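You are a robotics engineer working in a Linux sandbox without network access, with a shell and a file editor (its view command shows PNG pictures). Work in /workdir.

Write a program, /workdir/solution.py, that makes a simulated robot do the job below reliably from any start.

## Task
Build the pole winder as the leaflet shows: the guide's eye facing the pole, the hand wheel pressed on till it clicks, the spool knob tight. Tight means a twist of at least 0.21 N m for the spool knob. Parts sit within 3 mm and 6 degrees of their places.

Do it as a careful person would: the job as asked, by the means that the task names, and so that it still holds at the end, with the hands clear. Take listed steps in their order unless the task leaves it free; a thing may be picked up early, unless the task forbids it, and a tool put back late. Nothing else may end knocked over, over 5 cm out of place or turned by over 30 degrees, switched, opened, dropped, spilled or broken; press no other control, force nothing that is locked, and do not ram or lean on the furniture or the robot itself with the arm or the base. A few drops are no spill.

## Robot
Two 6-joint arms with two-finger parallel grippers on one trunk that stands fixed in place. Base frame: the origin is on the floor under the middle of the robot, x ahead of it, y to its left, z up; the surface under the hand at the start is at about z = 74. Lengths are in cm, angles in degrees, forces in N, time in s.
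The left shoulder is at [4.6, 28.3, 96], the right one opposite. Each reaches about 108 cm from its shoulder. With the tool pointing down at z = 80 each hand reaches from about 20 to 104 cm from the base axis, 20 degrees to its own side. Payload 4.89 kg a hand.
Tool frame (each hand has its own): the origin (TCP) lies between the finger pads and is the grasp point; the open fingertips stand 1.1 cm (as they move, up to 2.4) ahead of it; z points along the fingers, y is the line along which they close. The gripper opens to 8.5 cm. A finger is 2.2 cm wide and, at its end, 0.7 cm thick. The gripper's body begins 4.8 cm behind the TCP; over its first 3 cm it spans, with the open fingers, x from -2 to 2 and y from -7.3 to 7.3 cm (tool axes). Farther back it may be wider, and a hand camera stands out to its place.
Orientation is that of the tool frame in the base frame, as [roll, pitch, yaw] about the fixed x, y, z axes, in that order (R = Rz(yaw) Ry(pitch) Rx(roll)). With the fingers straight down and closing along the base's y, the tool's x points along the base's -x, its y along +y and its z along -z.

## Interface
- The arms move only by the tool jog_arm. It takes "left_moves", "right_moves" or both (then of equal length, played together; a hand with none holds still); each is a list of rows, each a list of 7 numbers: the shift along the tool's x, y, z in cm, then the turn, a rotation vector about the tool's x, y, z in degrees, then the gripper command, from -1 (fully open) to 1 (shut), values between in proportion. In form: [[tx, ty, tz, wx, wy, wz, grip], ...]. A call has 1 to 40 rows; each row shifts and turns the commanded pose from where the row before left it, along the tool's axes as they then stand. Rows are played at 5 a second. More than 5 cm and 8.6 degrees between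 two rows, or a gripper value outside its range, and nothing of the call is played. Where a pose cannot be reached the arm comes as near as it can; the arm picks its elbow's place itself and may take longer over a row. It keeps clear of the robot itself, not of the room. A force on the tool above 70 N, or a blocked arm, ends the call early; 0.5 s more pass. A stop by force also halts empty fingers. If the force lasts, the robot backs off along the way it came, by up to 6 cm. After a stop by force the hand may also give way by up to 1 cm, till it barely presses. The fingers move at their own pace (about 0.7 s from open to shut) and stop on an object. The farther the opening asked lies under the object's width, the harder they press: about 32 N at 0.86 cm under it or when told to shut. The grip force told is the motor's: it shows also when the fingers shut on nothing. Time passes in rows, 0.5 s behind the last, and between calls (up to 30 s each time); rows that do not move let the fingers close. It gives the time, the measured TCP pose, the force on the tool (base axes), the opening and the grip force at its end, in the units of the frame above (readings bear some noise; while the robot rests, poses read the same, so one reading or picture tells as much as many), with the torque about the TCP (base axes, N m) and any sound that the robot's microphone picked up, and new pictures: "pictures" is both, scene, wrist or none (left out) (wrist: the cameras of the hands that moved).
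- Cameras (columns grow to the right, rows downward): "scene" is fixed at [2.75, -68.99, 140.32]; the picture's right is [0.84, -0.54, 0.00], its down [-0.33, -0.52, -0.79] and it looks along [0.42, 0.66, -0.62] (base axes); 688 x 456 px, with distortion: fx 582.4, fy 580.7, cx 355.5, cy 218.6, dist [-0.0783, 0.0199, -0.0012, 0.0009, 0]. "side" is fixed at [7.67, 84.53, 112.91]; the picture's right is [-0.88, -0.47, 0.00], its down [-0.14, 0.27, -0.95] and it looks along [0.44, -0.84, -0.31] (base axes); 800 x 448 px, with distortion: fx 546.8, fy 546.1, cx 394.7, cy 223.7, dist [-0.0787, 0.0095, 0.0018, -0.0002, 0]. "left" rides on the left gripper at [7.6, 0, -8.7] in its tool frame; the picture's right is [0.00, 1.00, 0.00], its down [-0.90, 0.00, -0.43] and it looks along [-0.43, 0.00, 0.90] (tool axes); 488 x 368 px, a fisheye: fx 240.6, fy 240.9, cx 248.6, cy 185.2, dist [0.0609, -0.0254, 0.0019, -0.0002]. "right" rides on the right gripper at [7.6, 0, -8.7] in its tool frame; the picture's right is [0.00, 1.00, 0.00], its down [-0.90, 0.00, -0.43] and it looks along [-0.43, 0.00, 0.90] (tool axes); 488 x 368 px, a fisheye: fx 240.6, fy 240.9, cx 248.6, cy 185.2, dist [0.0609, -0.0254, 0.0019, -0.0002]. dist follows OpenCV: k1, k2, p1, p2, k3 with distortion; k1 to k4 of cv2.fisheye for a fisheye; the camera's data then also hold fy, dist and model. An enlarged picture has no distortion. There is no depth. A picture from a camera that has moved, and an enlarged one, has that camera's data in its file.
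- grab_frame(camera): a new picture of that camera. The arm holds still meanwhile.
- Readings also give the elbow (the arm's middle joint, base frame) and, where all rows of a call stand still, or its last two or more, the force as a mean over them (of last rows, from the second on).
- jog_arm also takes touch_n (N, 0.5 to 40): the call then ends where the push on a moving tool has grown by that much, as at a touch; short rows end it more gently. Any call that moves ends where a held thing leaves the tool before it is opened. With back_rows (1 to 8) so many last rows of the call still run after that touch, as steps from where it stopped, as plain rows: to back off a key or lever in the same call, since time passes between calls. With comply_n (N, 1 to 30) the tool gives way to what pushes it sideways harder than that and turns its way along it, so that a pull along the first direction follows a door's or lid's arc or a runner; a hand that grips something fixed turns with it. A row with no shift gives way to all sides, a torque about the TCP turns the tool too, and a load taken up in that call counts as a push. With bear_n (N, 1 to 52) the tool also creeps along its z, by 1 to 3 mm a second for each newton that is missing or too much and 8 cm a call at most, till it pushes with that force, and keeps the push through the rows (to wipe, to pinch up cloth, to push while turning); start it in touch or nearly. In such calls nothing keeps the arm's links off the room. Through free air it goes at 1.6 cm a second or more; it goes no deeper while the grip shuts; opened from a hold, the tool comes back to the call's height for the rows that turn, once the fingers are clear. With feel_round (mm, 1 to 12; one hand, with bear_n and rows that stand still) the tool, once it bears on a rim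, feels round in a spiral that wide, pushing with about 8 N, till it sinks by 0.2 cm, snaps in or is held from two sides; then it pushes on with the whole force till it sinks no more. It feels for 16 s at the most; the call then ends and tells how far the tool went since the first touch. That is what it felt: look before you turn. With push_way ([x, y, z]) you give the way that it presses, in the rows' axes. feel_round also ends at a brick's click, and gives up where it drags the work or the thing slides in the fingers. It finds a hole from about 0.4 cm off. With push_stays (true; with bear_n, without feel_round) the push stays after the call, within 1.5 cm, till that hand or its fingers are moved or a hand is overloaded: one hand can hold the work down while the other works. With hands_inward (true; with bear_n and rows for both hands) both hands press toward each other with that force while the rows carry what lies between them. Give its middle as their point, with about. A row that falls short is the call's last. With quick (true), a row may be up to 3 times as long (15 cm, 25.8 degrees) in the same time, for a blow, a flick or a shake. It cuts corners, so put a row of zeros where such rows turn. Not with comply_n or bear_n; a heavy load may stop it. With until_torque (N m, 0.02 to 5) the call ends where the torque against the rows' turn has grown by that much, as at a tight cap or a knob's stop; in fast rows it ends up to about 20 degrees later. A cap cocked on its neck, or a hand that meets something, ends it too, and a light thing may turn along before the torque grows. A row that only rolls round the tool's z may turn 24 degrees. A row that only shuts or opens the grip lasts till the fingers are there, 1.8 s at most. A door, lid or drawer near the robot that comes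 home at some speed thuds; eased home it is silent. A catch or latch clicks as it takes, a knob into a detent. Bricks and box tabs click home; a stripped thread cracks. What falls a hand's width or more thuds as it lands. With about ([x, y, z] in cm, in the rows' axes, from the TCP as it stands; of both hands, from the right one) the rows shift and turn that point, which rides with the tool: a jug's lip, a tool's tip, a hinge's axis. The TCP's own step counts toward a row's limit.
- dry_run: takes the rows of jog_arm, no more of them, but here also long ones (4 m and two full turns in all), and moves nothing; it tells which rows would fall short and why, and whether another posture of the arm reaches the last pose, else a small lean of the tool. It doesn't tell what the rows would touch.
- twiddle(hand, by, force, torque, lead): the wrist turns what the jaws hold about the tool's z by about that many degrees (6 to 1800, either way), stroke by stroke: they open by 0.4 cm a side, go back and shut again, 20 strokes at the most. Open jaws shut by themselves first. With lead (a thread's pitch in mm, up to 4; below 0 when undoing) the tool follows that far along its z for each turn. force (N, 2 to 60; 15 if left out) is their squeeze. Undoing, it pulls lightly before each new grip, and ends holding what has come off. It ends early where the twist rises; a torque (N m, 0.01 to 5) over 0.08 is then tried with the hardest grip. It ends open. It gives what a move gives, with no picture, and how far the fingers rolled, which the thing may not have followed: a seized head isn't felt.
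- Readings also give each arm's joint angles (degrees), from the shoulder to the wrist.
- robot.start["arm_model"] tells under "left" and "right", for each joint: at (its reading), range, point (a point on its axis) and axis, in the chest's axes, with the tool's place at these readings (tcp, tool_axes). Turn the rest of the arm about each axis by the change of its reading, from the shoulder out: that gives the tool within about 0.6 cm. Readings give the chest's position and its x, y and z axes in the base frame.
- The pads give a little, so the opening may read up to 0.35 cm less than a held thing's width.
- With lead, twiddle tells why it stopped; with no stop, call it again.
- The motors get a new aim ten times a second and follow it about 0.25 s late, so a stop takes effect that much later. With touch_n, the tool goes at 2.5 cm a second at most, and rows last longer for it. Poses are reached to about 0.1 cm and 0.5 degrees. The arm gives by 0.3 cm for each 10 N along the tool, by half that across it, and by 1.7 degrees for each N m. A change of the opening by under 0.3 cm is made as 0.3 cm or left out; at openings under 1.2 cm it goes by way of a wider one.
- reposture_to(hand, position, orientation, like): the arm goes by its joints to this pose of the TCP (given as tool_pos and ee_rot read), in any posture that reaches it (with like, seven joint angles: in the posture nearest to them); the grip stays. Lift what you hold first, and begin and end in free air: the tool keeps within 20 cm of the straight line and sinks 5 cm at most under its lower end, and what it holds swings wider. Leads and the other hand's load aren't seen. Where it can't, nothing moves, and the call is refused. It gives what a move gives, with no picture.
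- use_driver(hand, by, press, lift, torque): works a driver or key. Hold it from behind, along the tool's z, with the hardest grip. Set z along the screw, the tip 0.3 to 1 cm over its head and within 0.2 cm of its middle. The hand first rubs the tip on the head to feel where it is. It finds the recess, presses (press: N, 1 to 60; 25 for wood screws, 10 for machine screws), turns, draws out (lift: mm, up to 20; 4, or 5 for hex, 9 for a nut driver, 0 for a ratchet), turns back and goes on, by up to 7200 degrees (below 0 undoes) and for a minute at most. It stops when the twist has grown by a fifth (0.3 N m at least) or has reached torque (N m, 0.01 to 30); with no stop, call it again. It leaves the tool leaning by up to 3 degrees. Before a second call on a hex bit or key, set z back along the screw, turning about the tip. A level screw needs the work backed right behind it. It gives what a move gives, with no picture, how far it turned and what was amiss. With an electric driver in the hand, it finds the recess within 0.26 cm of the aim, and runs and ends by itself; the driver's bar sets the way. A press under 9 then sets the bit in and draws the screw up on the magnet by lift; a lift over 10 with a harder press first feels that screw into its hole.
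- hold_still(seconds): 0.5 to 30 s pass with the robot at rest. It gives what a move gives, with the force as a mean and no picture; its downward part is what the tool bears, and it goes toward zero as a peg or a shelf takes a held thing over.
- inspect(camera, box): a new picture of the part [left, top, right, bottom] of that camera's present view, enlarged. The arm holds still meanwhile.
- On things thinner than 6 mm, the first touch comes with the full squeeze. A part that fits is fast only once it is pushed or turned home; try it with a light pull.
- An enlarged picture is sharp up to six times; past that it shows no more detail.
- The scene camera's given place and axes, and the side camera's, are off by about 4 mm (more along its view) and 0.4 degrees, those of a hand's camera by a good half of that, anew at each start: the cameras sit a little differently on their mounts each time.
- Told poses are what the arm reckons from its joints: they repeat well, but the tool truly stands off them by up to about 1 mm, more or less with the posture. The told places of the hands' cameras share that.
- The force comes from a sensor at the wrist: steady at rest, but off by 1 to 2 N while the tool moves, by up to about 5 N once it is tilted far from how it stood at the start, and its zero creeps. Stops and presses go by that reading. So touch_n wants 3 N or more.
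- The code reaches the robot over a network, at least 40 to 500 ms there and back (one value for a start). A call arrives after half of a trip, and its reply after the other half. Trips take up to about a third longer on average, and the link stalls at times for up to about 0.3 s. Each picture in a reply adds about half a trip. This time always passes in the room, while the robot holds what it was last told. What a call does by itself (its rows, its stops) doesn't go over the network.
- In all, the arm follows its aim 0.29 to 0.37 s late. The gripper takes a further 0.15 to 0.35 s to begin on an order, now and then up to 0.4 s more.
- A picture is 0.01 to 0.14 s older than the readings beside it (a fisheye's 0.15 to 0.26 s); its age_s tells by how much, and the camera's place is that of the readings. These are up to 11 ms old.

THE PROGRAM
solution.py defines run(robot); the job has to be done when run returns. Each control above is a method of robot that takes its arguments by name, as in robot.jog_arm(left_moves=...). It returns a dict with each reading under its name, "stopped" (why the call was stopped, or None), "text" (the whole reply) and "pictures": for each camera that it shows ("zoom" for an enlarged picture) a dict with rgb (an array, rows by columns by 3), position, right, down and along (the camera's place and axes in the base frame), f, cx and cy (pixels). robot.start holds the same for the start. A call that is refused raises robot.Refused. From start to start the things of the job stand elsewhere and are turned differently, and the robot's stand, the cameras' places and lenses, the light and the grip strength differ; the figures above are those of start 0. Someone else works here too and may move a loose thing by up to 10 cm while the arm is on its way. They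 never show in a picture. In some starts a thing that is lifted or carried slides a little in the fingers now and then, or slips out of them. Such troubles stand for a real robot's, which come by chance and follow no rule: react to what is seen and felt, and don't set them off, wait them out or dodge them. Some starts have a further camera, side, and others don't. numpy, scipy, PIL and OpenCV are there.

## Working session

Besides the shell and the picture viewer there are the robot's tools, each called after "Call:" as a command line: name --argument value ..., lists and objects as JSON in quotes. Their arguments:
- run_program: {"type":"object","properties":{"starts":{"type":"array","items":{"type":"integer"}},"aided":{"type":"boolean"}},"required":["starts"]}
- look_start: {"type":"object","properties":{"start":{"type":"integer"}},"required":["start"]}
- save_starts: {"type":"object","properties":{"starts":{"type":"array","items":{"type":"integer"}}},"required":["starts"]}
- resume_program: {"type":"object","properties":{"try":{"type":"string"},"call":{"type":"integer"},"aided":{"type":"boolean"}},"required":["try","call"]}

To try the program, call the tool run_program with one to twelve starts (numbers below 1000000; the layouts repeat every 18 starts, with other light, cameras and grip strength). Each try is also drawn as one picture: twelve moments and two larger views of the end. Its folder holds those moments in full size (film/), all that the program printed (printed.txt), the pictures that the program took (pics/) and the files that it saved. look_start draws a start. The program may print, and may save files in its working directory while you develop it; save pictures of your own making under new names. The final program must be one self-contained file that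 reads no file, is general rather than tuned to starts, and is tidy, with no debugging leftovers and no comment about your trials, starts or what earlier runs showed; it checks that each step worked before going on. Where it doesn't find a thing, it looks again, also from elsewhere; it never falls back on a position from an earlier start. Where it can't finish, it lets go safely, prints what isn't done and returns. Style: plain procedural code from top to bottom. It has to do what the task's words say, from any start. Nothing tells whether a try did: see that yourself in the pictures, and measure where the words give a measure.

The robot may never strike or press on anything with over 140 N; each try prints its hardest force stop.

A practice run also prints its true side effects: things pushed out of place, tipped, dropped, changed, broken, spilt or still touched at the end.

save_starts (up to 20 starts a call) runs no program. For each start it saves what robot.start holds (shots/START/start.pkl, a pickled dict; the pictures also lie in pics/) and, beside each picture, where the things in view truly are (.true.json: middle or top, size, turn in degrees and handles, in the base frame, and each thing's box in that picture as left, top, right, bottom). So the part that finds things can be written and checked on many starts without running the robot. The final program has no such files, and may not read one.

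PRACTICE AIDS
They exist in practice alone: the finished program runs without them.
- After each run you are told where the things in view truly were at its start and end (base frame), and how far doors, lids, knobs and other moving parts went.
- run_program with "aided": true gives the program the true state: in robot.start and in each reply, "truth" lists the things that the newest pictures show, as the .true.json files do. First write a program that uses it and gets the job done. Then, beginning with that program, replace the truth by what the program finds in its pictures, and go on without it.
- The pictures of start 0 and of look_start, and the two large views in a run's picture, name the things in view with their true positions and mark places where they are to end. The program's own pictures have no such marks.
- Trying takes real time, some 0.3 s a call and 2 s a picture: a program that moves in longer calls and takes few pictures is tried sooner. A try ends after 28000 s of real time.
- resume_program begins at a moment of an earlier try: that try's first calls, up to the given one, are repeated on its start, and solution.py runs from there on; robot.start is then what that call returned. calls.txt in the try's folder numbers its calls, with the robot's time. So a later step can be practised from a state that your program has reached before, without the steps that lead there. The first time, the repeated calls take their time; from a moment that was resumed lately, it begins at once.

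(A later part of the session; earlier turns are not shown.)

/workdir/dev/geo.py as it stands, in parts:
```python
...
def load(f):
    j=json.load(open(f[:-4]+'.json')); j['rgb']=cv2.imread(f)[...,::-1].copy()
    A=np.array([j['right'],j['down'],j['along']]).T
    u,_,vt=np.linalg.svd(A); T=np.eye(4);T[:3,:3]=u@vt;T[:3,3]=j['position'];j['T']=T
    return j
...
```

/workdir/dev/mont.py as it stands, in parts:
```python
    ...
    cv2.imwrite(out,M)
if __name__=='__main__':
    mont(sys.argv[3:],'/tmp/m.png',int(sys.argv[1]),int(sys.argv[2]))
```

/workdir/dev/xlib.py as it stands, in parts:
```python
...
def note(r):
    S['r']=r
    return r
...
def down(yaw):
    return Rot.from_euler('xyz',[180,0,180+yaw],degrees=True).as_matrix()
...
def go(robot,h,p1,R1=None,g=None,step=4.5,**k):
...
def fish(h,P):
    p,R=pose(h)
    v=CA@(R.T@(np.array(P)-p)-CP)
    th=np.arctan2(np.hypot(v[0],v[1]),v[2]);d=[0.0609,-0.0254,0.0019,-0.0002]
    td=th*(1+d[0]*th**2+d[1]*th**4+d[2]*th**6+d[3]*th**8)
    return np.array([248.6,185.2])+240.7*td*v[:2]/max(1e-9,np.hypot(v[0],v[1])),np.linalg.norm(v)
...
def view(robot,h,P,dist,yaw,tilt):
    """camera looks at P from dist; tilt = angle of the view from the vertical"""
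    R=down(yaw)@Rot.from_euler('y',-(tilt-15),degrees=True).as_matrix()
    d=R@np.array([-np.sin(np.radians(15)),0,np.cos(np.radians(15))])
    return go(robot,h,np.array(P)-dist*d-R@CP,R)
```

```bash
cd /workdir; mkdir -p src; cat > src/a_head.py <<'EOF'
"""Builds the pole winder of the leaflet with two arms and their hand cameras.

Every part is known by its shape. Its pose (a 4x4 matrix in the base frame, cm) is found by fitting
the edges of that shape to pictures: where it lies, how it sits in the fingers and where it ended up.
"""
import cv2
import numpy as np
from scipy.spatial.transform import Rotation

HANDS = ("left", "right")
X, Y, Z = np.eye(3)


# ---------------------------------------------------------------- poses

def pose(xyz=(0, 0, 0), turn=(0, 0, 0)):
    """The pose with this origin and this rotation vector (degrees)."""
    T = np.eye(4)
    T[:3, :3] = cv2.Rodrigues(np.radians(np.asarray(turn, float)))[0]
    T[:3, 3] = xyz
    return T


def inverse(T):
    back = np.eye(4)
    back[:3, :3] = T[:3, :3].T
    back[:3, 3] = -T[:3, 3] @ T[:3, :3]
    return back


def apply(T, points):
    return np.asarray(points, float) @ T[:3, :3].T + T[:3, 3]


def shifted(T, by):
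    """The pose moved along the base axes."""
    return pose(by) @ T


def turn_of(T):
    return Rotation.from_matrix(T[:3, :3]).as_rotvec(degrees=True)


def unit(v):
    return np.asarray(v, float) / max(np.linalg.norm(v), 1e-9)


def angle(a, b):
    return np.degrees(np.arccos(np.clip(unit(a) @ unit(b), -1, 1)))


def gap(A, B):
    """Distance and angle between two poses."""
    return np.linalg.norm(A[:3, 3] - B[:3, 3]), np.linalg.norm(turn_of(inverse(A) @ B))


EOF
cat > src/c_fit.py <<'EOF'
# ---------------------------------------------------------------- fitting shapes to pictures

def project(pic, points, camera=None):
    """Pixels of base-frame points; those outside the lens's field land far off the picture."""
    v = apply(inverse(pic["T"] if camera is None else camera), points).reshape(-1, 3)
    k = pic.get("dist")
    r = np.maximum(np.hypot(v[:, 0], v[:, 1]), 1e-9)
    theta = np.arctan2(r, v[:, 2])
    if k is None:
        bent = np.tan(theta)
    elif pic["model"] == "fisheye":
        bent = theta * np.polyval([*k[::-1], 1], theta ** 2)
    else:
        bent = np.tan(theta) * np.polyval([k[1], k[0], 1], np.tan(theta) ** 2)
    bent = np.where(theta < 1.25, bent, 50.0)
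    return v[:, :2] * (bent / r)[:, None] * [pic["f"], pic.get("fy", pic["f"])] + [pic["cx"], pic["cy"]]


def in_picture(pic, pixels, margin=3):
    rows, columns = pic["rgb"].shape[:2]
    return np.all((pixels > margin) & (pixels < [columns - 1 - margin, rows - 1 - margin]), axis=-1)


def sample(image, pixels):
    """The image's values at these pixels, which may have any shape."""
    flat = pixels.reshape(-1, 2).astype(np.float32)
    flat = np.vstack([flat, np.zeros((512 - len(flat) % 512, 2), np.float32)]).reshape(-1, 512, 2)
    values = cv2.remap(image, flat, None, cv2.INTER_LINEAR, borderMode=cv2.BORDER_REPLICATE)
    values = values.reshape(-1, *image.shape[2:])[:pixels.size // 2]
    return values.reshape(*pixels.shape[:-1], *image.shape[2:])


def slopes(pic):
    """Slopes of the three colours along the columns and the rows, in units of the picture's grain."""
    if "slopes" not in pic:
        level = cv2.GaussianBlur(np.log(pic["rgb"].astype(np.float32) + 30), (0, 0), 0.9)
        both = [cv2.Sobel(level, cv2.CV_32F, 1, 0) / 8, cv2.Sobel(level, cv2.CV_32F, 0, 1) / 8]
        grain = max(float(np.median(np.linalg.norm(both[0], axis=2))), 0.004)
        pic["slopes"] = [slope / grain for slope in both]
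    return pic["slopes"]


def hidden(points, eye, solids):
    """Which of the points the solids hide from the eye (all in one frame)."""
    start = points[:, None] - solids[:, :3]
    way = (eye - points)[:, None] + 1e-9
    half = solids[:, 3:6] - 0.015
    low, high = (-half - start) / way, (half - start) / way
    enter, leave = np.minimum(low, high).max(2), np.maximum(low, high).min(2)
    a = (way[..., :2] ** 2).sum(2)
    b = (start[..., :2] * way[..., :2]).sum(2)
    spread = b * b - a * ((start[..., :2] ** 2).sum(2) - half[:, 0] ** 2)
    root = np.sqrt(np.maximum(spread, 0))
    is_rod = solids[:, 6] > 0
    enter = np.where(is_rod, np.maximum(enter, (-b - root) / a), enter)
    leave = np.where(is_rod, np.minimum(leave, (-b + root) / a), leave)
    return ((leave > np.maximum(enter, 0)) & (enter < 1)).any(1)


def unblocked(pic, points, others):
    """Which base-frame points are in the picture and not behind one of the others (solids, pose) or a finger."""
    free = in_picture(pic, project(pic, points))
    for solids, T in [*others, *pic.get("fingers", [])]:
        if free.any():
            back = inverse(T)
            free[free] = ~hidden(apply(back, points[free]), apply(back, pic["T"][:3, 3]), solids)
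    return free


def seen_edges(shape, T, pic, others=()):
    """The shape's edge points (own frame) that this picture should show, and their directions."""
    eye = apply(inverse(T), pic["T"][:3, 3])
    edges = [shape["edges"]]
    for x, y, z, radius, _, half, is_rod in shape["solids"]:
        away = np.hypot(eye[0] - x, eye[1] - y)
        if is_rod and away > 1.5 * radius and half > 0.25:
            for side in (-1, 1):
                a = np.arctan2(eye[1] - y, eye[0] - x) + side * np.arccos(radius / away)
                foot = np.array([x + radius * np.cos(a), y + radius * np.sin(a), z])
                edges.append(line(foot - half * Z, foot + half * Z))
    edges = np.vstack(edges)
    edges = edges[~hidden(edges[:, :3], eye, shape["solids"])]
    sight = edges[:, :3] - eye
    edges = edges[np.abs((sight * edges[:, 3:]).sum(1)) < 0.96 * np.linalg.norm(sight, axis=1)]
    edges = edges[unblocked(pic, apply(T, edges[:, :3]), others)]
    return edges[:, :3], edges[:, 3:]


def edge_pixels(pic, points, directions, T):
    """Where edge points fall in the picture, and the unit vectors along the edges there."""
    at = project(pic, apply(T, points))
    along = project(pic, apply(T, points + 0.01 * directions)) - at
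    return at, along / np.maximum(np.linalg.norm(along, axis=1, keepdims=True), 1e-9)


def match_edges(shape, T, pic, reach, others=()):
    """For each visible edge point, the picture's nearest clear edge within about reach (cm) of it."""
    points, directions = seen_edges(shape, T, pic, others)
    if len(points) < 5:
        return None
    at, along = edge_pixels(pic, points, directions, T)
    across = along[:, ::-1] * [-1, 1]
    scale = pic["f"] / np.linalg.norm(apply(T, points).mean(0) - pic["T"][:3, 3])
    width = max(reach * scale, 1.3)
    steps = np.arange(-np.ceil(2 * width) - 1, np.ceil(2 * width) + 2)
    run = np.array([-1, 0, 1]) * np.clip(0.06 * scale, 0.7, 3)
    grid = at[:, None, None] + steps[:, None, None] * across[:, None, None] + run[:, None] * along[:, None, None]
    gx, gy = (sample(slope, grid).mean(2) for slope in slopes(pic))
    strength, askew = (np.linalg.norm(gx * v[:, :1, None] + gy * v[:, 1:, None], axis=2) for v in (across, along))
    before, here, after = strength[:, :-2], strength[:, 1:-1], strength[:, 2:]
    clear = np.where((here >= before) & (here > after), np.maximum(here - 1.2 - 2 * askew[:, 1:-1], 0), 0)
    offset = steps[1:-1] + 0.5 * (after - before) / np.maximum(2 * here - before - after, 1e-6)
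    merit = clear / (clear + 4) * np.exp(-0.5 * np.minimum((offset / width) ** 2, 50))
    best = np.arange(len(points)), merit.argmax(1)
    offset = np.where(clear[best] > 0, offset[best], 0)
    return dict(pic=pic, points=points, across=across, goal=at + offset[:, None] * across, scale=scale, width=width,
                weight=clear[best] / (clear[best] + 3), offset=offset,
                hit=np.minimum(clear[best] / 1.5, 1) * np.exp(-0.5 * (offset / width) ** 2))


def misfit(match, T, camera=None):
    """The weighted distances between the shape's edge points and their matches."""
    pixels = project(match["pic"], apply(T, match["points"]), camera)
    miss = ((pixels - match["goal"]) * match["across"]).sum(1) / match["width"]
    return 3 * np.sqrt(match["weight"]) * miss / (1 + (1.5 * miss) ** 2) ** 0.25


def least_squares(residual, x, rounds=3):
    """Gauss-Newton steps with slopes by differences."""
    for _ in range(rounds):
        r = residual(x)
        J = np.column_stack([(residual(x + 1e-3 * e) - r) / 1e-3 for e in np.eye(len(x))])
        x = x - np.linalg.solve(J.T @ J + 1e-6 * np.eye(len(x)), J.T @ r)
    return x


EOF
cat > dev/shapes0.py <<'EOF'
SPACING = 0.271
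def box(x, y, z):
    return [*(np.mean(s) for s in (x, y, z)), *(abs(s[1] - s[0]) / 2 for s in (x, y, z)), 0]
def rod(radius, z, x=0, y=0):
    return [x, y, np.mean(z), radius, radius, abs(z[1] - z[0]) / 2, 1]
def line(a, b):
    a, b = np.array(a, float), np.array(b, float)
    length = np.linalg.norm(b - a)
    count = int(min(length / SPACING, 3 * length ** 0.5 + 3)) + 1
    part = (np.arange(count)[:, None] + 0.5) / count
    return np.hstack([a + part * (b - a), np.tile(unit(b - a), (count, 1))])
def ring(radius, z, x=0, y=0):
    count = int(10 + 14.3 * radius)
    a = np.arange(count) * 2 * np.pi / count
    return np.column_stack([x + radius * np.cos(a), y + radius * np.sin(a), z + 0 * a, -np.sin(a), np.cos(a), 0 * a])
def frame(x, y, z, half_x, half_y):
    corners = [(x + i * half_x, y + j * half_y, z) for i, j in ((-1, -1), (1, -1), (1, 1), (-1, 1))]
    return np.vstack([line(corners[i - 1], corners[i]) for i in range(4)])
def distance(points, solids):
    d = np.abs(points[:, None] - solids[:, :3]) - solids[:, 3:6]
    radial = np.linalg.norm(points[:, None, :2] - solids[:, :2], axis=2) - solids[:, 3]
    is_rod = solids[:, 6] > 0
    d[:, is_rod, 0], d[:, is_rod, 1] = radial[:, is_rod], -1e3
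    return (np.linalg.norm(np.maximum(d, 0), axis=2) + np.minimum(d.max(2), 0)).min(1)
def make_shape(solids, marks=()):
    solids = np.array(solids, float)
    edges = []
    for *middle, hx, hy, hz, is_rod in solids:
        if is_rod:
            for z in (-hz, hz):
                rim = ring(hx, middle[2] + z, *middle[:2])
                edges.append(np.hstack([rim, np.cross(rim[:, 3:], Z)]))
            continue
        for k in range(3):
            u, v, w = np.roll(np.diag([hx, hy, hz]), k, axis=0)
            for i, j in ((-1, -1), (-1, 1), (1, -1), (1, 1)):
                edge = line(middle + i * v + j * w - u, middle + i * v + j * w + u)
                edges.append(np.hstack([edge, np.tile(unit(v), (len(edge), 1))]))
    edges = np.vstack(edges)
    first, second = edges[:, 6:], np.cross(edges[:, 3:6], edges[:, 6:])
    filled = sum(distance(edges[:, :3] + 0.03 * (i * first + j * second), solids) < 0 for i in (-1, 1) for j in (-1, 1))
    return dict(solids=solids, edges=np.vstack([edges[filled % 2 == 1, :6], *marks]))
pm=lambda a:(-a,a)
DIMS=dict(
 base=dict(H=2.4,sx=11.5,sy=3.5,sw=1.3,sl=3.0,gx=5.4,gy=-4.7,gw=1.0,px=-5.5,py=-4.6,pr=.4,pt=9.9,tr=.3,rh=3.0,rl=4.0,r1=2.9,r2=3.5,e1=8.6,e2=9.2,el=2.0),
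 upright=dict(H=10.0,nz=7.8,nw=1.25,py=2.05,pr=.3,pt=10.75,tr=.21),
 bearing=dict(L=1.5,W=1.7,H=2.2,fi=1.15,bw=1.2,sw=.6,fz=1.0,bz=1.0,to=.85,fw=.7),
 keeper=dict(H=1.4,hy=2.05,r1=.47,r2=.35,d=.12),
 pan=dict(L=8.5,W=2.8,H=2.0,t=.12),
 pole=dict(R=2.5,wl=8.8,r=2.42,bl=10.0,sr=.5,a=-13.6,b=14.9,c0=13.0,c1=13.4,cr=.9),
 wheel=dict(R=2.8,tr=2.62,z0=1.6,H=2.9,hr=1.2),
 pad=dict(R=2.0,H=1.0,r1=.55,r2=.45,d=.1,tr=1.9),
 spool=dict(R=2.2,H=5.5,t=.5,r=1.95,r1=.6,r2=.47,d=.1,tr=2.1),
 knob=dict(R=1.6,H=1.7,z0=.5,hr=1.0,r1=.55,r2=.42,d=.1),
 guide=dict(W=.8,H=7.0,ez=7.87,r1=.95,r2=.55))
from types import SimpleNamespace
def build(k,d):
    d=SimpleNamespace(**d)
    if k=='base':
        return make_shape([box(pm(14.5),pm(8),(0,d.H)),rod(d.pr,(d.H,d.pt-.1),d.px,d.py)]+[box(pm(d.rl),(d.sy+s*d.r1,d.sy+s*d.r2),(d.H,d.rh)) for s in(-1,1)]+[box((s*d.e1,s*d.e2),(d.sy-d.el,d.sy+d.el),(d.H,d.rh)) for s in(-1,1)],
          [frame(s*d.sx,d.sy,d.H,d.sw,d.sl) for s in(-1,1)]+[frame(d.gx,d.gy,d.H,d.gw,d.gw),ring(d.tr,d.pt,d.px,d.py)])
    if k=='upright':
        return make_shape([box(pm(1.1),pm(2.8),(0,d.nz))]+[box(pm(1.1),(s*d.nw,s*2.8),(0,d.H)) for s in(-1,1)]+[rod(d.pr,(d.H,d.pt-.1),0,s*d.py) for s in(-1,1)],[ring(d.tr,d.pt,0,s*d.py) for s in(-1,1)])
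    if k=='bearing':
        return make_shape([box(pm(d.L),pm(d.bw),(0,d.bz))]+[box(pm(d.fi),(s*d.sw,s*d.bw),(0,d.H-.25)) for s in(-1,1)]+[box(pm(d.fi),(s*d.to,s*d.bw),(0,d.H)) for s in(-1,1)]+[box((t*d.fi,t*d.L),(s*d.fw,s*d.W),(0,d.H)) for s in(-1,1) for t in(-1,1)])
    if k=='keeper':
        return make_shape([box(pm(1.1),pm(2.8),(0,d.H))],[ring(d.r1,d.H,0,s*d.hy) for s in(-1,1)])
    if k=='pan':
        return make_shape([box(pm(d.L),pm(d.W),(0,d.t))]+[box(pm(d.L),(s*(d.W-d.t),s*d.W),(0,d.H)) for s in(-1,1)]+[box((s*(d.L-d.t),s*d.L),pm(d.W),(0,d.H)) for s in(-1,1)])
    if k=='pole':
        return make_shape([rod(d.R,pm(d.wl)),rod(d.r,pm(d.bl)),rod(d.sr,(d.a,d.b)),rod(d.cr,(d.c0,d.c1))])
    if k=='wheel':
        return make_shape([rod(d.R,(d.z0,d.H-.2)),rod(d.tr,(d.H-.2,d.H)),rod(d.hr,(0,d.z0))])
    if k=='pad':
        return make_shape([rod(d.R,(0,d.H-d.d))],[ring(d.r1,d.H),ring(d.r2,d.H-d.d),ring(d.tr,d.H)])
    if k=='spool':
        return make_shape([rod(d.R,(0,d.t)),rod(d.R,(d.H-d.t,d.H-d.d)),rod(d.r,(0,d.H-d.d))],[ring(d.r1,d.H),ring(d.r2,d.H-d.d),ring(d.tr,d.H)])
    if k=='knob':
        return make_shape([rod(d.R,(d.z0,d.H)),rod(d.hr,(0,d.z0))],[ring(d.r1,d.H)])
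    if k=='guide':
        def eye(r):
            e=ring(r,0);return np.c_[e[:,0],e[:,2],e[:,1]+d.ez,e[:,3],e[:,5],e[:,4]]
        return make_shape([box(pm(d.W),pm(d.W),(0,d.H))],[eye(d.r1),eye(d.r2)])
EOF
cat > dev/e3.py <<'EOF'
def run(robot):
    note(robot.start)
    out=[]
    def z(h,P,half,name):
        u,d=fish(h,P);s=max(40,240*half/d)
        box=[int(max(0,u[0]-s)),int(max(0,u[1]-s)),int(min(487,u[0]+s)),int(min(367,u[1]+s))]
        p=robot.inspect(camera=h,box=box)['pictures']['zoom'];p['hand']=h;p['tool']=pose(h);p['name']=name;p['aim']=P;out.append(p)
    h='right'
    go(robot,h,[50,-25,106],down(0))
    for name,P,half,dist,views in (('upright',[58,-21,82],6,22,((0,0),(0,45),(70,45),(120,40))),('bearing',[48.8,-18.3,76],3,21,((0,0),(25,45),(-65,40),(70,40))),('keeper',[41.5,-20,76],4,22,((0,0),(-50,40))),('wheel',[41.5,-36,76.5],4,22,((0,0),(30,58),(90,58))),('pan',[62.3,-6.7,76],10,26,((0,0),(60,35),(0,40))),('base',[47.5,-8,77.5],9,26,((0,0),(80,35),(0,40),(130,30)))):
        for yaw,tilt in views:
            p,R=pose(h);go(robot,h,[p[0],p[1],max(p[2],97)])
            view(robot,h,P,dist,yaw,tilt)
            z(h,P,half,name)
    go(robot,h,[50,-35,106],down(0))
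    h='left'
    go(robot,h,[50,25,106],down(0))
    for name,P,half,dist,views in (('base',[47.5,8,77.5],9,28,((0,0),(-80,35),(0,40),(-130,30))),('base',[47.5,1,77.5],15,34,((0,0),(-60,30))),('pole',[60.8,17,77.9],6,26,((0,0),(0,40))),('pole',[60.8,37,77.9],6,26,((0,0),(0,40))),('pole',[60.8,27,77.9],16,36,((0,0),)),('guide',[48.5,23.5,80],5,24,((0,10),(0,55),(-70,50))),('spool',[52,31.2,78],4,22,((0,0),(-30,55),(-90,50))),('knob',[53.4,40.9,76],3,21,((0,0),(-90,58),(-40,58))),('pad',[42,38.1,75.4],3,21,((0,0),(-70,55)))):
        for yaw,tilt in views:
            p,R=pose(h);go(robot,h,[p[0],p[1],max(p[2],97)])
            view(robot,h,P,dist,yaw,tilt)
            z(h,P,half,name)
    pickle.dump(out,open('geo0.pkl','wb'))
EOF
sed -i 's/^    print(h,.go.,.*$/    pass/' dev/xlib.py
cat dev/xlib.py dev/e3.py > solution.py
```

```text
(no output)
```

Call:
run_program --starts '[0]' --aided true

```text
start 0: the program ran to its end; ended at 173 s after 129 calls; force stops 0; side effects: none; picture: runs/006_start0/film.png
truly, at the start (base frame, cm): winder base middle [47.5, 1.0, 79.8], turned -90.0 degrees; drip pan middle [62.3, -6.7, 75.9], turned 93.0 degrees; upright middle [58.0, -21.0, 80.3], turned 170.0 degrees; bearing middle [48.8, -18.3, 76.0], turned 115.0 degrees; keeper middle [41.5, -20.0, 75.6], turned -90.0 degrees; upright middle [44.3, -28.9, 80.3], turned -99.0 degrees; bearing middle [49.3, -34.4, 76.0], turned 42.0 degrees; keeper middle [53.5, -40.1, 75.6], turned -109.0 degrees; wrapped pole middle [60.8, 27.3, 77.9], turned 0.0 degrees; felt brake pad middle [42.0, 38.1, 75.4], turned -136.0 degrees; twine spool middle [52.0, 31.2, 77.6], turned 59.0 degrees; twine guide middle [48.5, 23.5, 79.3], turned -90.0 degrees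; hand wheel middle [41.5, -36.0, 76.3], turned -90.0 degrees; spool knob middle [53.4, 40.9, 75.7], turned -128.0 degrees; pole rest middle [60.5, 28.0, 75.7], turned -90.0 degrees; winder leaflet middle [80.0, -7.2, 87.3], turned -96.0 degrees
truly, at the end (base frame, cm): winder base middle [47.5, 1.0, 79.8], turned -90.0 degrees; drip pan middle [62.3, -6.7, 75.9], turned 93.0 degrees; upright middle [58.0, -21.0, 80.3], turned 170.0 degrees; bearing middle [48.8, -18.3, 76.0], turned 115.0 degrees; keeper middle [41.5, -20.0, 75.6], turned -90.0 degrees; upright middle [44.3, -28.9, 80.3], turned -99.0 degrees; bearing middle [49.3, -34.4, 76.0], turned 42.0 degrees; keeper middle [53.5, -40.1, 75.6], turned -109.0 degrees; wrapped pole middle [60.8, 27.3, 77.9], turned 0.0 degrees; felt brake pad middle [42.0, 38.1, 75.4], turned -136.0 degrees; twine spool middle [52.0, 31.2, 77.6], turned 59.0 degrees; twine guide middle [48.5, 23.5, 79.3], turned -90.0 degrees; hand wheel middle [41.5, -36.0, 76.3], turned -90.0 degrees; spool knob middle [53.4, 40.9, 75.7], turned -128.0 degrees; pole rest middle [60.5, 28.0, 75.7], turned -90.0 degrees
```

```bash
cd /workdir; find . -name geo0.pkl
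```

```text
./runs/006_start0/geo0.pkl
```

```bash
cd /workdir; cat > dev/fitdims.py <<'EOF'
import pickle,sys,copy
exec(open('src/a_head.py').read());exec(open('dev/shapes0.py').read());exec(open('src/c_fit.py').read())
np.set_printoptions(precision=2,suppress=True,linewidth=150)
pics=pickle.load(open('runs/006_start0/geo0.pkl','rb'))
for p in pics:
    A=np.array([p['right'],p['down'],p['along']]).T;u,_,vt=np.linalg.svd(A);T=np.eye(4);T[:3,:3]=u@vt;T[:3,3]=p['position'];p['T0']=p['T']=T
zb=74.9
P={'base':(47.5,1,-90),'upright':(58,-21,170),'bearing':(48.8,-18.3,115),'keeper':(41.5,-20,-90),'wheel':(41.5,-36,0),'pan':(62.3,-6.7,93),'guide':(48.5,23.5,-90),'spool':(52,31.2,0),'knob':(53.4,40.9,0),'pad':(42,38.1,0)}
TT={k:pose((x,y,zb),(0,0,a)) for k,(x,y,a) in P.items()}
TT['pole']=pose((60.8,28,77.9),(90,0,0))
cam={'left':np.zeros(6),'right':np.zeros(6)}
tw=lambda x:pose(x[:3],x[3:])
def setcam():
    for p in pics:p['T']=p['T0']@tw(cam[p['hand']])
def draw(k,out,cols=4):
    sh=build(k,DIMS[k]);I=[]
    for p in pics:
        if p['name']!=k:continue
        im=np.clip(p['rgb'][...,::-1]*1.4,0,255).astype(np.uint8).copy()
        pts,_=seen_edges(sh,TT[k],p)
        for u in project(p,apply(TT[k],pts)):cv2.circle(im,tuple(np.round(u*16).astype(int)),14,(0,255,0),-1,cv2.LINE_AA,4)
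        I.append(im)
    return I
def mont(I,cols=4,out='/tmp/m.png'):
    I=[cv2.resize(i,(488,488)) for i in I]
    while len(I)%cols:I.append(I[0]*0)
    cv2.imwrite(out,np.vstack([np.hstack(I[i:i+cols]) for i in range(0,len(I),cols)]))
def joint(kinds,reach):
    setcam();M={k:[m for m in (match_edges(build(k,DIMS[k]),TT[k],p,reach) for p in pics if p['name']==k) if m] for k in kinds}
    def tk(k,x):
        return TT[k]@pose((x[0],x[1],0),(0,0,x[2]))
    def res(x):
        r=[x[:12]/np.array([.3,.3,.3,.3,.3,.3]*2),x[12:]/1]
        for i,k in enumerate(kinds):
            for m in M[k]:
                h=HANDS.index(m['pic']['hand']);r.append(misfit(m,tk(k,x[12+3*i:]),m['pic']['T0']@tw(x[6*h:6*h+6])))
        return np.concatenate(r)
    x=least_squares(res,np.r_[cam['left'],cam['right'],np.zeros(3*len(kinds))],2)
    cam['left'],cam['right']=x[:6],x[6:12]
    for i,k in enumerate(kinds):TT[k]=tk(k,x[12+3*i:])
    setcam()
    print(reach,cam,{k:np.round(np.mean(np.concatenate([m['hit'] for m in M[k]])),2) for k in kinds})
def dims(k,reach):
    names=list(DIMS[k]);d0=np.array([DIMS[k][n] for n in names]);J=[];r=[]
    sh=build(k,DIMS[k]);T=TT[k]
    shs=[build(k,{**DIMS[k],n:DIMS[k][n]+1e-4}) for n in names]
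    for p in pics:
        if p['name']!=k:continue
        m=match_edges(sh,T,p,reach)
        if not m:continue
        r0=misfit(m,T);cols=[]
        for s in shs:
            q,_=seen_edges(s,T,p)
            dd=np.linalg.norm(m['points'][:,None]-q,axis=2);q=np.where(dd.min(1)[:,None]<1e-3,q[dd.argmin(1)],m['points'])
            cols.append((misfit({**m,'points':q},T)-r0)/1e-4)
        for e in np.eye(6):
            Tn=(pose(e[:3]*1e-4)@T@pose((0,0,0),e[3:]*1e-4))
            free=k=='pole' or e[0] or e[1] or e[5]
            cols.append((misfit(m,Tn)-r0)/1e-4*bool(free))
        J.append(np.array(cols).T);r.append(r0)
    J=np.vstack(J);r=np.concatenate(r)
    x=-np.linalg.solve(J.T@J+np.diag([100]*len(names)+[10]*6),J.T@r)
    for n,v in zip(names,d0+x):DIMS[k][n]=v
    TT[k]=pose(x[-6:-3])@T@pose((0,0,0),x[-3:])
if __name__=='__main__':
    for reach in (.3,.2,.15,.1,.1):joint(['base','upright','keeper','guide','pad','spool'],reach)
    for it,reach in enumerate((.2,.2,.15,.15,.1,.1,.08,.06,.05,.05)):
        for k in DIMS:dims(k,reach)
        if it%2:joint(['base','upright','keeper','guide','pad','spool'],reach)
    for k in DIMS:print(k,{n:round(float(v),2) for n,v in DIMS[k].items()},TT[k][:3,3],turn_of(TT[k]))
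    pickle.dump((DIMS,TT,cam),open('/tmp/dims.pkl','wb'))
    mont(draw('upright',0)+draw('bearing',0)+draw('wheel',0)+draw('keeper',0)[1:])
    mont(draw('pan',0)+draw('base',0)[1:2]+draw('pole',0)[0:4:3]+draw('guide',0)[1:]+draw('spool',0)[1:2]+draw('knob',0)[:2]+draw('pad',0)[1:],out='/tmp/m2.png')
EOF
time python3 dev/fitdims.py
```

```text
0.3 {'left': array([-0.09,  0.22,  0.11,  0.29, -0.03, -0.16]), 'right': array([-0.06,  0.18, -0.58,  0.55, -0.1 ,  0.19])} {'base': np.float64(0.73), 'upright': np.float64(0.75), 'keeper': np.float64(0.8), 'guide': np.float64(0.78), 'pad': np.float64(0.84), 'spool': np.float64(0.84)}
0.2 {'left': array([-0.07,  0.28,  0.18,  0.42, -0.09, -0.22]), 'right': array([-0.02,  0.26, -0.69,  0.81, -0.23,  0.13])} {'base': np.float64(0.81), 'upright': np.float64(0.89), 'keeper': np.float64(0.96), 'guide': np.float64(0.85), 'pad': np.float64(0.94), 'spool': np.float64(0.91)}
0.15 {'left': array([-0.07,  0.3 ,  0.21,  0.47, -0.11, -0.28]), 'right': array([-0.01,  0.32, -0.65,  1.03, -0.27,  0.13])} {'base': np.float64(0.79), 'upright': np.float64(0.88), 'keeper': np.float64(0.96), 'guide': np.float64(0.82), 'pad': np.float64(0.92), 'spool': np.float64(0.93)}
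0.1 {'left': array([-0.07,  0.32,  0.23,  0.51, -0.1 , -0.34]), 'right': array([-0.  ,  0.35, -0.62,  1.12, -0.28,  0.09])} {'base': np.float64(0.7), 'upright': np.float64(0.83), 'keeper': np.float64(0.93), 'guide': np.float64(0.76), 'pad': np.float64(0.88), 'spool': np.float64(0.89)}
0.1 {'left': array([-0.06,  0.33,  0.24,  0.54, -0.1 , -0.39]), 'right': array([ 0.  ,  0.35, -0.61,  1.15, -0.29,  0.1 ])} {'base': np.float64(0.71), 'upright': np.float64(0.83), 'keeper': np.float64(0.92), 'guide': np.float64(0.76), 'pad': np.float64(0.88), 'spool': np.float64(0.89)}Traceback (most recent call last):
  File "/workdir/dev/fitdims.py", line 68, in <module>
    for k in DIMS:dims(k,reach)
                  ~~~~^^^^^^^^^
  File "/workdir/dev/fitdims.py", line 63, in dims
    for n,v in zip(names,d0+x):DIMS[k][n]=v
                         ~~^~
ValueError: operands could not be broadcast together with shapes (20,) (26,) 

real	0m3.632s
user	0m3.328s
sys	0m0.414s
```

View /tmp/m.png

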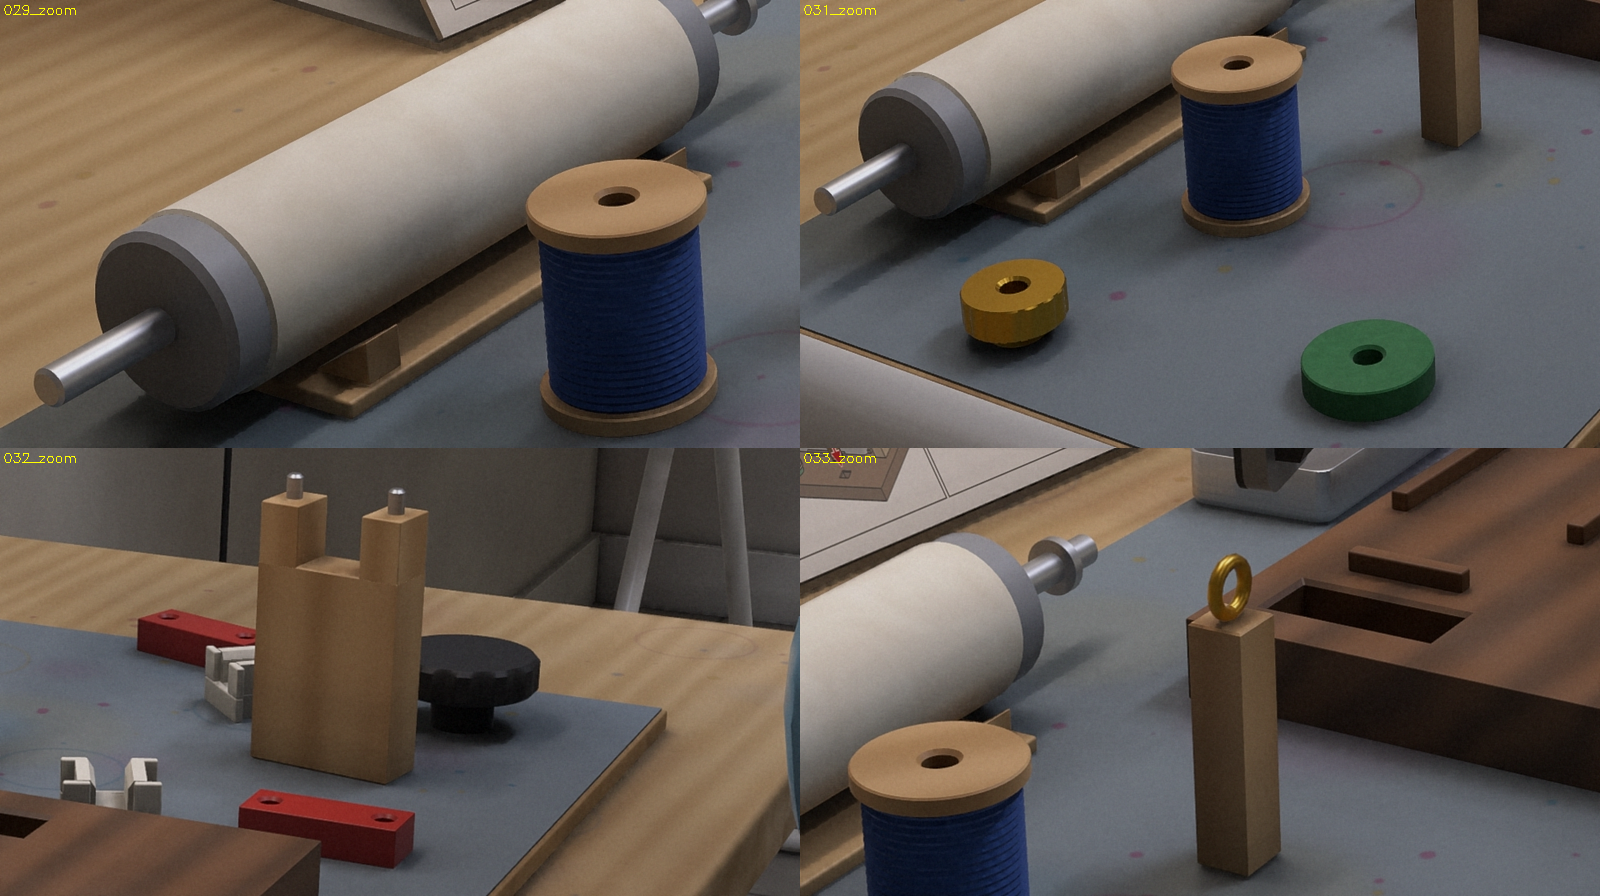

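```bash
cd /workdir; sed -i 's/^        u,d=fish(h,P);s=max(40,240\*half\/d)$/        note(robot.hold_still(seconds=0.8));u,d=fish(h,P);s=max(40,240*half\/d)/' dev/e3.py; grep -n hold_still dev/e3.py; cat dev/xlib.py dev/e3.py > solution.py
python3 - <<'EOF'
s=open('src/c_fit.py').read()
s=s.replace("""                weight=clear[best] / (clear[best] + 3), offset=offset,""","""                weight=clear[best] / (clear[best] + 3) / (1 + (1.5 * offset / width) ** 2),""")
s=s.replace("""    return 3 * np.sqrt(match["weight"]) * miss / (1 + (1.5 * miss) ** 2) ** 0.25""","""    return 2 * np.sqrt(match["weight"]) * miss""")
open('src/c_fit.py','w').write(s)
s=open('dev/fitdims.py').read()
s=s.replace("d0+x)","d0+x[:-6])").replace('006_start0','007_start0')
open('dev/fitdims.py','w').write(s)
EOF
```

```text
5:        note(robot.hold_still(seconds=0.8));u,d=fish(h,P);s=max(40,240*half/d)
```

Call:
run_program --starts '[0]' --aided true

```text
start 0: the program ran to its end; ended at 226 s after 171 calls; force stops 0; side effects: none; picture: runs/007_start0/film.png
truly, at the start (base frame, cm): winder base middle [47.5, 1.0, 79.8], turned -90.0 degrees; drip pan middle [62.3, -6.7, 75.9], turned 93.0 degrees; upright middle [58.0, -21.0, 80.3], turned 170.0 degrees; bearing middle [48.8, -18.3, 76.0], turned 115.0 degrees; keeper middle [41.5, -20.0, 75.6], turned -90.0 degrees; upright middle [44.3, -28.9, 80.3], turned -99.0 degrees; bearing middle [49.3, -34.4, 76.0], turned 42.0 degrees; keeper middle [53.5, -40.1, 75.6], turned -109.0 degrees; wrapped pole middle [60.8, 27.3, 77.9], turned 0.0 degrees; felt brake pad middle [42.0, 38.1, 75.4], turned -136.0 degrees; twine spool middle [52.0, 31.2, 77.6], turned 59.0 degrees; twine guide middle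 [48.5, 23.5, 79.3], turned -90.0 degrees; hand wheel middle [41.5, -36.0, 76.3], turned -90.0 degrees; spool knob middle [53.4, 40.9, 75.7], turned -128.0 degrees; pole rest middle [60.5, 28.0, 75.7], turned -90.0 degrees; winder leaflet middle [80.0, -7.2, 87.3], turned -96.0 degrees
truly, at the end (base frame, cm): winder base middle [47.5, 1.0, 79.8], turned -90.0 degrees; drip pan middle [62.3, -6.7, 75.9], turned 93.0 degrees; upright middle [58.0, -21.0, 80.3], turned 170.0 degrees; bearing middle [48.8, -18.3, 76.0], turned 115.0 degrees; keeper middle [41.5, -20.0, 75.6], turned -90.0 degrees; upright middle [44.3, -28.9, 80.3], turned -99.0 degrees; bearing middle [49.3, -34.4, 76.0], turned 42.0 degrees; keeper middle [53.5, -40.1, 75.6], turned -109.0 degrees; wrapped pole middle [60.8, 27.3, 77.9], turned 0.0 degrees; felt brake pad middle [42.0, 38.1, 75.4], turned -136.0 degrees; twine spool middle [52.0, 31.2, 77.6], turned 59.0 degrees; twine guide middle [48.5, 23.5, 79.3], turned -90.0 degrees; hand wheel middle [41.5, -36.0, 76.3], turned -90.0 degrees; spool knob middle [53.4, 40.9, 75.7], turned -128.0 degrees; pole rest middle [60.5, 28.0, 75.7], turned -90.0 degrees
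```

```bash
cd /workdir; time python3 dev/fitdims.py | sed 's/np.float64//g'
```

```text
0.3 {'left': array([-0.14,  0.13,  0.07,  0.15,  0.1 , -0.02]), 'right': array([-0.07,  0.04, -0.31,  0.19, -0.  ,  0.16])} {'base': (0.75), 'upright': (0.75), 'keeper': (0.72), 'guide': (0.81), 'pad': (0.85), 'spool': (0.85)}
0.2 {'left': array([-0.15,  0.18,  0.14,  0.21,  0.07, -0.1 ]), 'right': array([-0.09,  0.11, -0.57,  0.37, -0.02,  0.15])} {'base': (0.78), 'upright': (0.82), 'keeper': (0.8), 'guide': (0.84), 'pad': (0.94), 'spool': (0.88)}
0.15 {'left': array([-0.12,  0.21,  0.19,  0.3 , -0.  , -0.12]), 'right': array([-0.08,  0.16, -0.66,  0.52, -0.05,  0.08])} {'base': (0.78), 'upright': (0.87), 'keeper': (0.89), 'guide': (0.83), 'pad': (0.94), 'spool': (0.91)}
0.1 {'left': array([-0.12,  0.24,  0.22,  0.35, -0.03, -0.13]), 'right': array([-0.08,  0.19, -0.67,  0.64, -0.05,  0.04])} {'base': (0.7), 'upright': (0.84), 'keeper': (0.94), 'guide': (0.78), 'pad': (0.91), 'spool': (0.91)}
0.1 {'left': array([-0.11,  0.25,  0.24,  0.39, -0.04, -0.13]), 'right': array([-0.08,  0.22, -0.67,  0.72, -0.04,  0.03])} {'base': (0.71), 'upright': (0.84), 'keeper': (0.96), 'guide': (0.79), 'pad': (0.92), 'spool': (0.92)}
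0.2 {'left': array([-0.12,  0.23,  0.19,  0.3 , -0.03, -0.06]), 'right': array([-0.08,  0.16, -0.69,  0.62, -0.04,  0.05])} {'base': (0.91), 'upright': (0.92), 'keeper': (0.99), 'guide': (0.9), 'pad': (0.99), 'spool': (0.98)}
0.15 {'left': array([-0.12,  0.21,  0.16,  0.23, -0.03, -0.05]), 'right': array([-0.08,  0.11, -0.7 ,  0.52, -0.03,  0.09])} {'base': (0.9), 'upright': (0.92), 'keeper': (0.99), 'guide': (0.88), 'pad': (0.99), 'spool': (0.98)}
0.1 {'left': array([-0.13,  0.21,  0.14,  0.2 , -0.01, -0.06]), 'right': array([-0.07,  0.06, -0.7 ,  0.43, -0.04,  0.11])} {'base': (0.86), 'upright': (0.9), 'keeper': (0.98), 'guide': (0.84), 'pad': (0.97), 'spool': (0.97)}
0.06 {'left': array([-0.12,  0.21,  0.12,  0.19, -0.01, -0.07]), 'right': array([-0.07,  0.03, -0.7 ,  0.35, -0.05,  0.1 ])} {'base': (0.8), 'upright': (0.87), 'keeper': (0.96), 'guide': (0.8), 'pad': (0.94), 'spool': (0.94)}
0.05 {'left': array([-0.12,  0.21,  0.11,  0.19, -0.02, -0.08]), 'right': array([-0.06, -0.  , -0.71,  0.28, -0.06,  0.1 ])} {'base': (0.79), 'upright': (0.86), 'keeper': (0.95), 'guide': (0.78), 'pad': (0.92), 'spool': (0.92)}
base {'H': 2.52, 'sx': 11.49, 'sy': 3.61, 'sw': 1.29, 'sl': 2.99, 'gx': 5.52, 'gy': -4.63, 'gw': 0.92, 'px': -5.49, 'py': -4.6, 'pr': 0.39, 'pt': 9.84, 'tr': 0.3, 'rh': 3.18, 'rl': 3.94, 'r1': 2.91, 'r2': 3.46, 'e1': 8.62, 'e2': 9.12, 'el': 1.98} [47.51  1.01 74.9 ] [ -0.    -0.   -90.03]
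upright {'H': 9.84, 'nz': 7.52, 'nw': 1.27, 'py': 2.05, 'pr': 0.3, 'pt': 10.77, 'tr': 0.2} [ 58.   -20.94  74.9 ] [  0.     0.   169.83]
bearing {'L': 1.47, 'W': 1.69, 'H': 2.17, 'fi': 1.16, 'bw': 1.21, 'sw': 0.54, 'fz': 1.0, 'bz': 0.94, 'to': 0.75, 'fw': 0.76} [ 48.82 -18.26  74.9 ] [  0.     0.   114.62]
keeper {'H': 1.42, 'hy': 2.06, 'r1': 0.46, 'r2': 0.35, 'd': 0.12} [ 41.48 -19.96  74.9 ] [  0.     0.   -89.99]
pan {'L': 8.47, 'W': 2.73, 'H': 1.98, 't': -0.0} [62.4  -6.73 74.9 ] [ 0.    0.   92.83]
pole {'R': 2.49, 'wl': 8.56, 'r': 2.34, 'bl': 9.75, 'sr': 0.43, 'a': -13.43, 'b': 15.0, 'c0': 13.26, 'c1': 13.6, 'cr': 0.88} [60.79 28.05 77.81] [90.3   0.02  0.02]
wheel {'R': 2.8, 'tr': 2.61, 'z0': 1.66, 'H': 2.88, 'hr': 1.24} [ 41.51 -35.94  74.9 ] [0. 0. 0.]
pad {'R': 2.0, 'H': 0.96, 'r1': 0.45, 'r2': 0.45, 'd': 0.04, 'tr': 1.98} [42.01 38.09 74.9 ] [0.   0.   0.01]
spool {'R': 2.2, 'H': 5.45, 't': 0.43, 'r': 1.97, 'r1': 0.57, 'r2': 0.45, 'd': 0.02, 'tr': 2.2} [52.03 31.22 74.9 ] [ 0.    0.   -0.07]
knob {'R': 1.56, 'H': 1.69, 'z0': 0.6, 'hr': 0.87, 'r1': 0.53, 'r2': 0.42, 'd': 0.1} [53.41 40.93 74.9 ] [0. 0. 0.]
guide {'W': 0.8, 'H': 6.93, 'ez': 7.82, 'r1': 0.89, 'r2': 0.49} [48.52 23.53 74.9 ] [ -0.    -0.   -90.18]
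real	0m16.892s
user	0m16.470s
sys	0m0.541s
```

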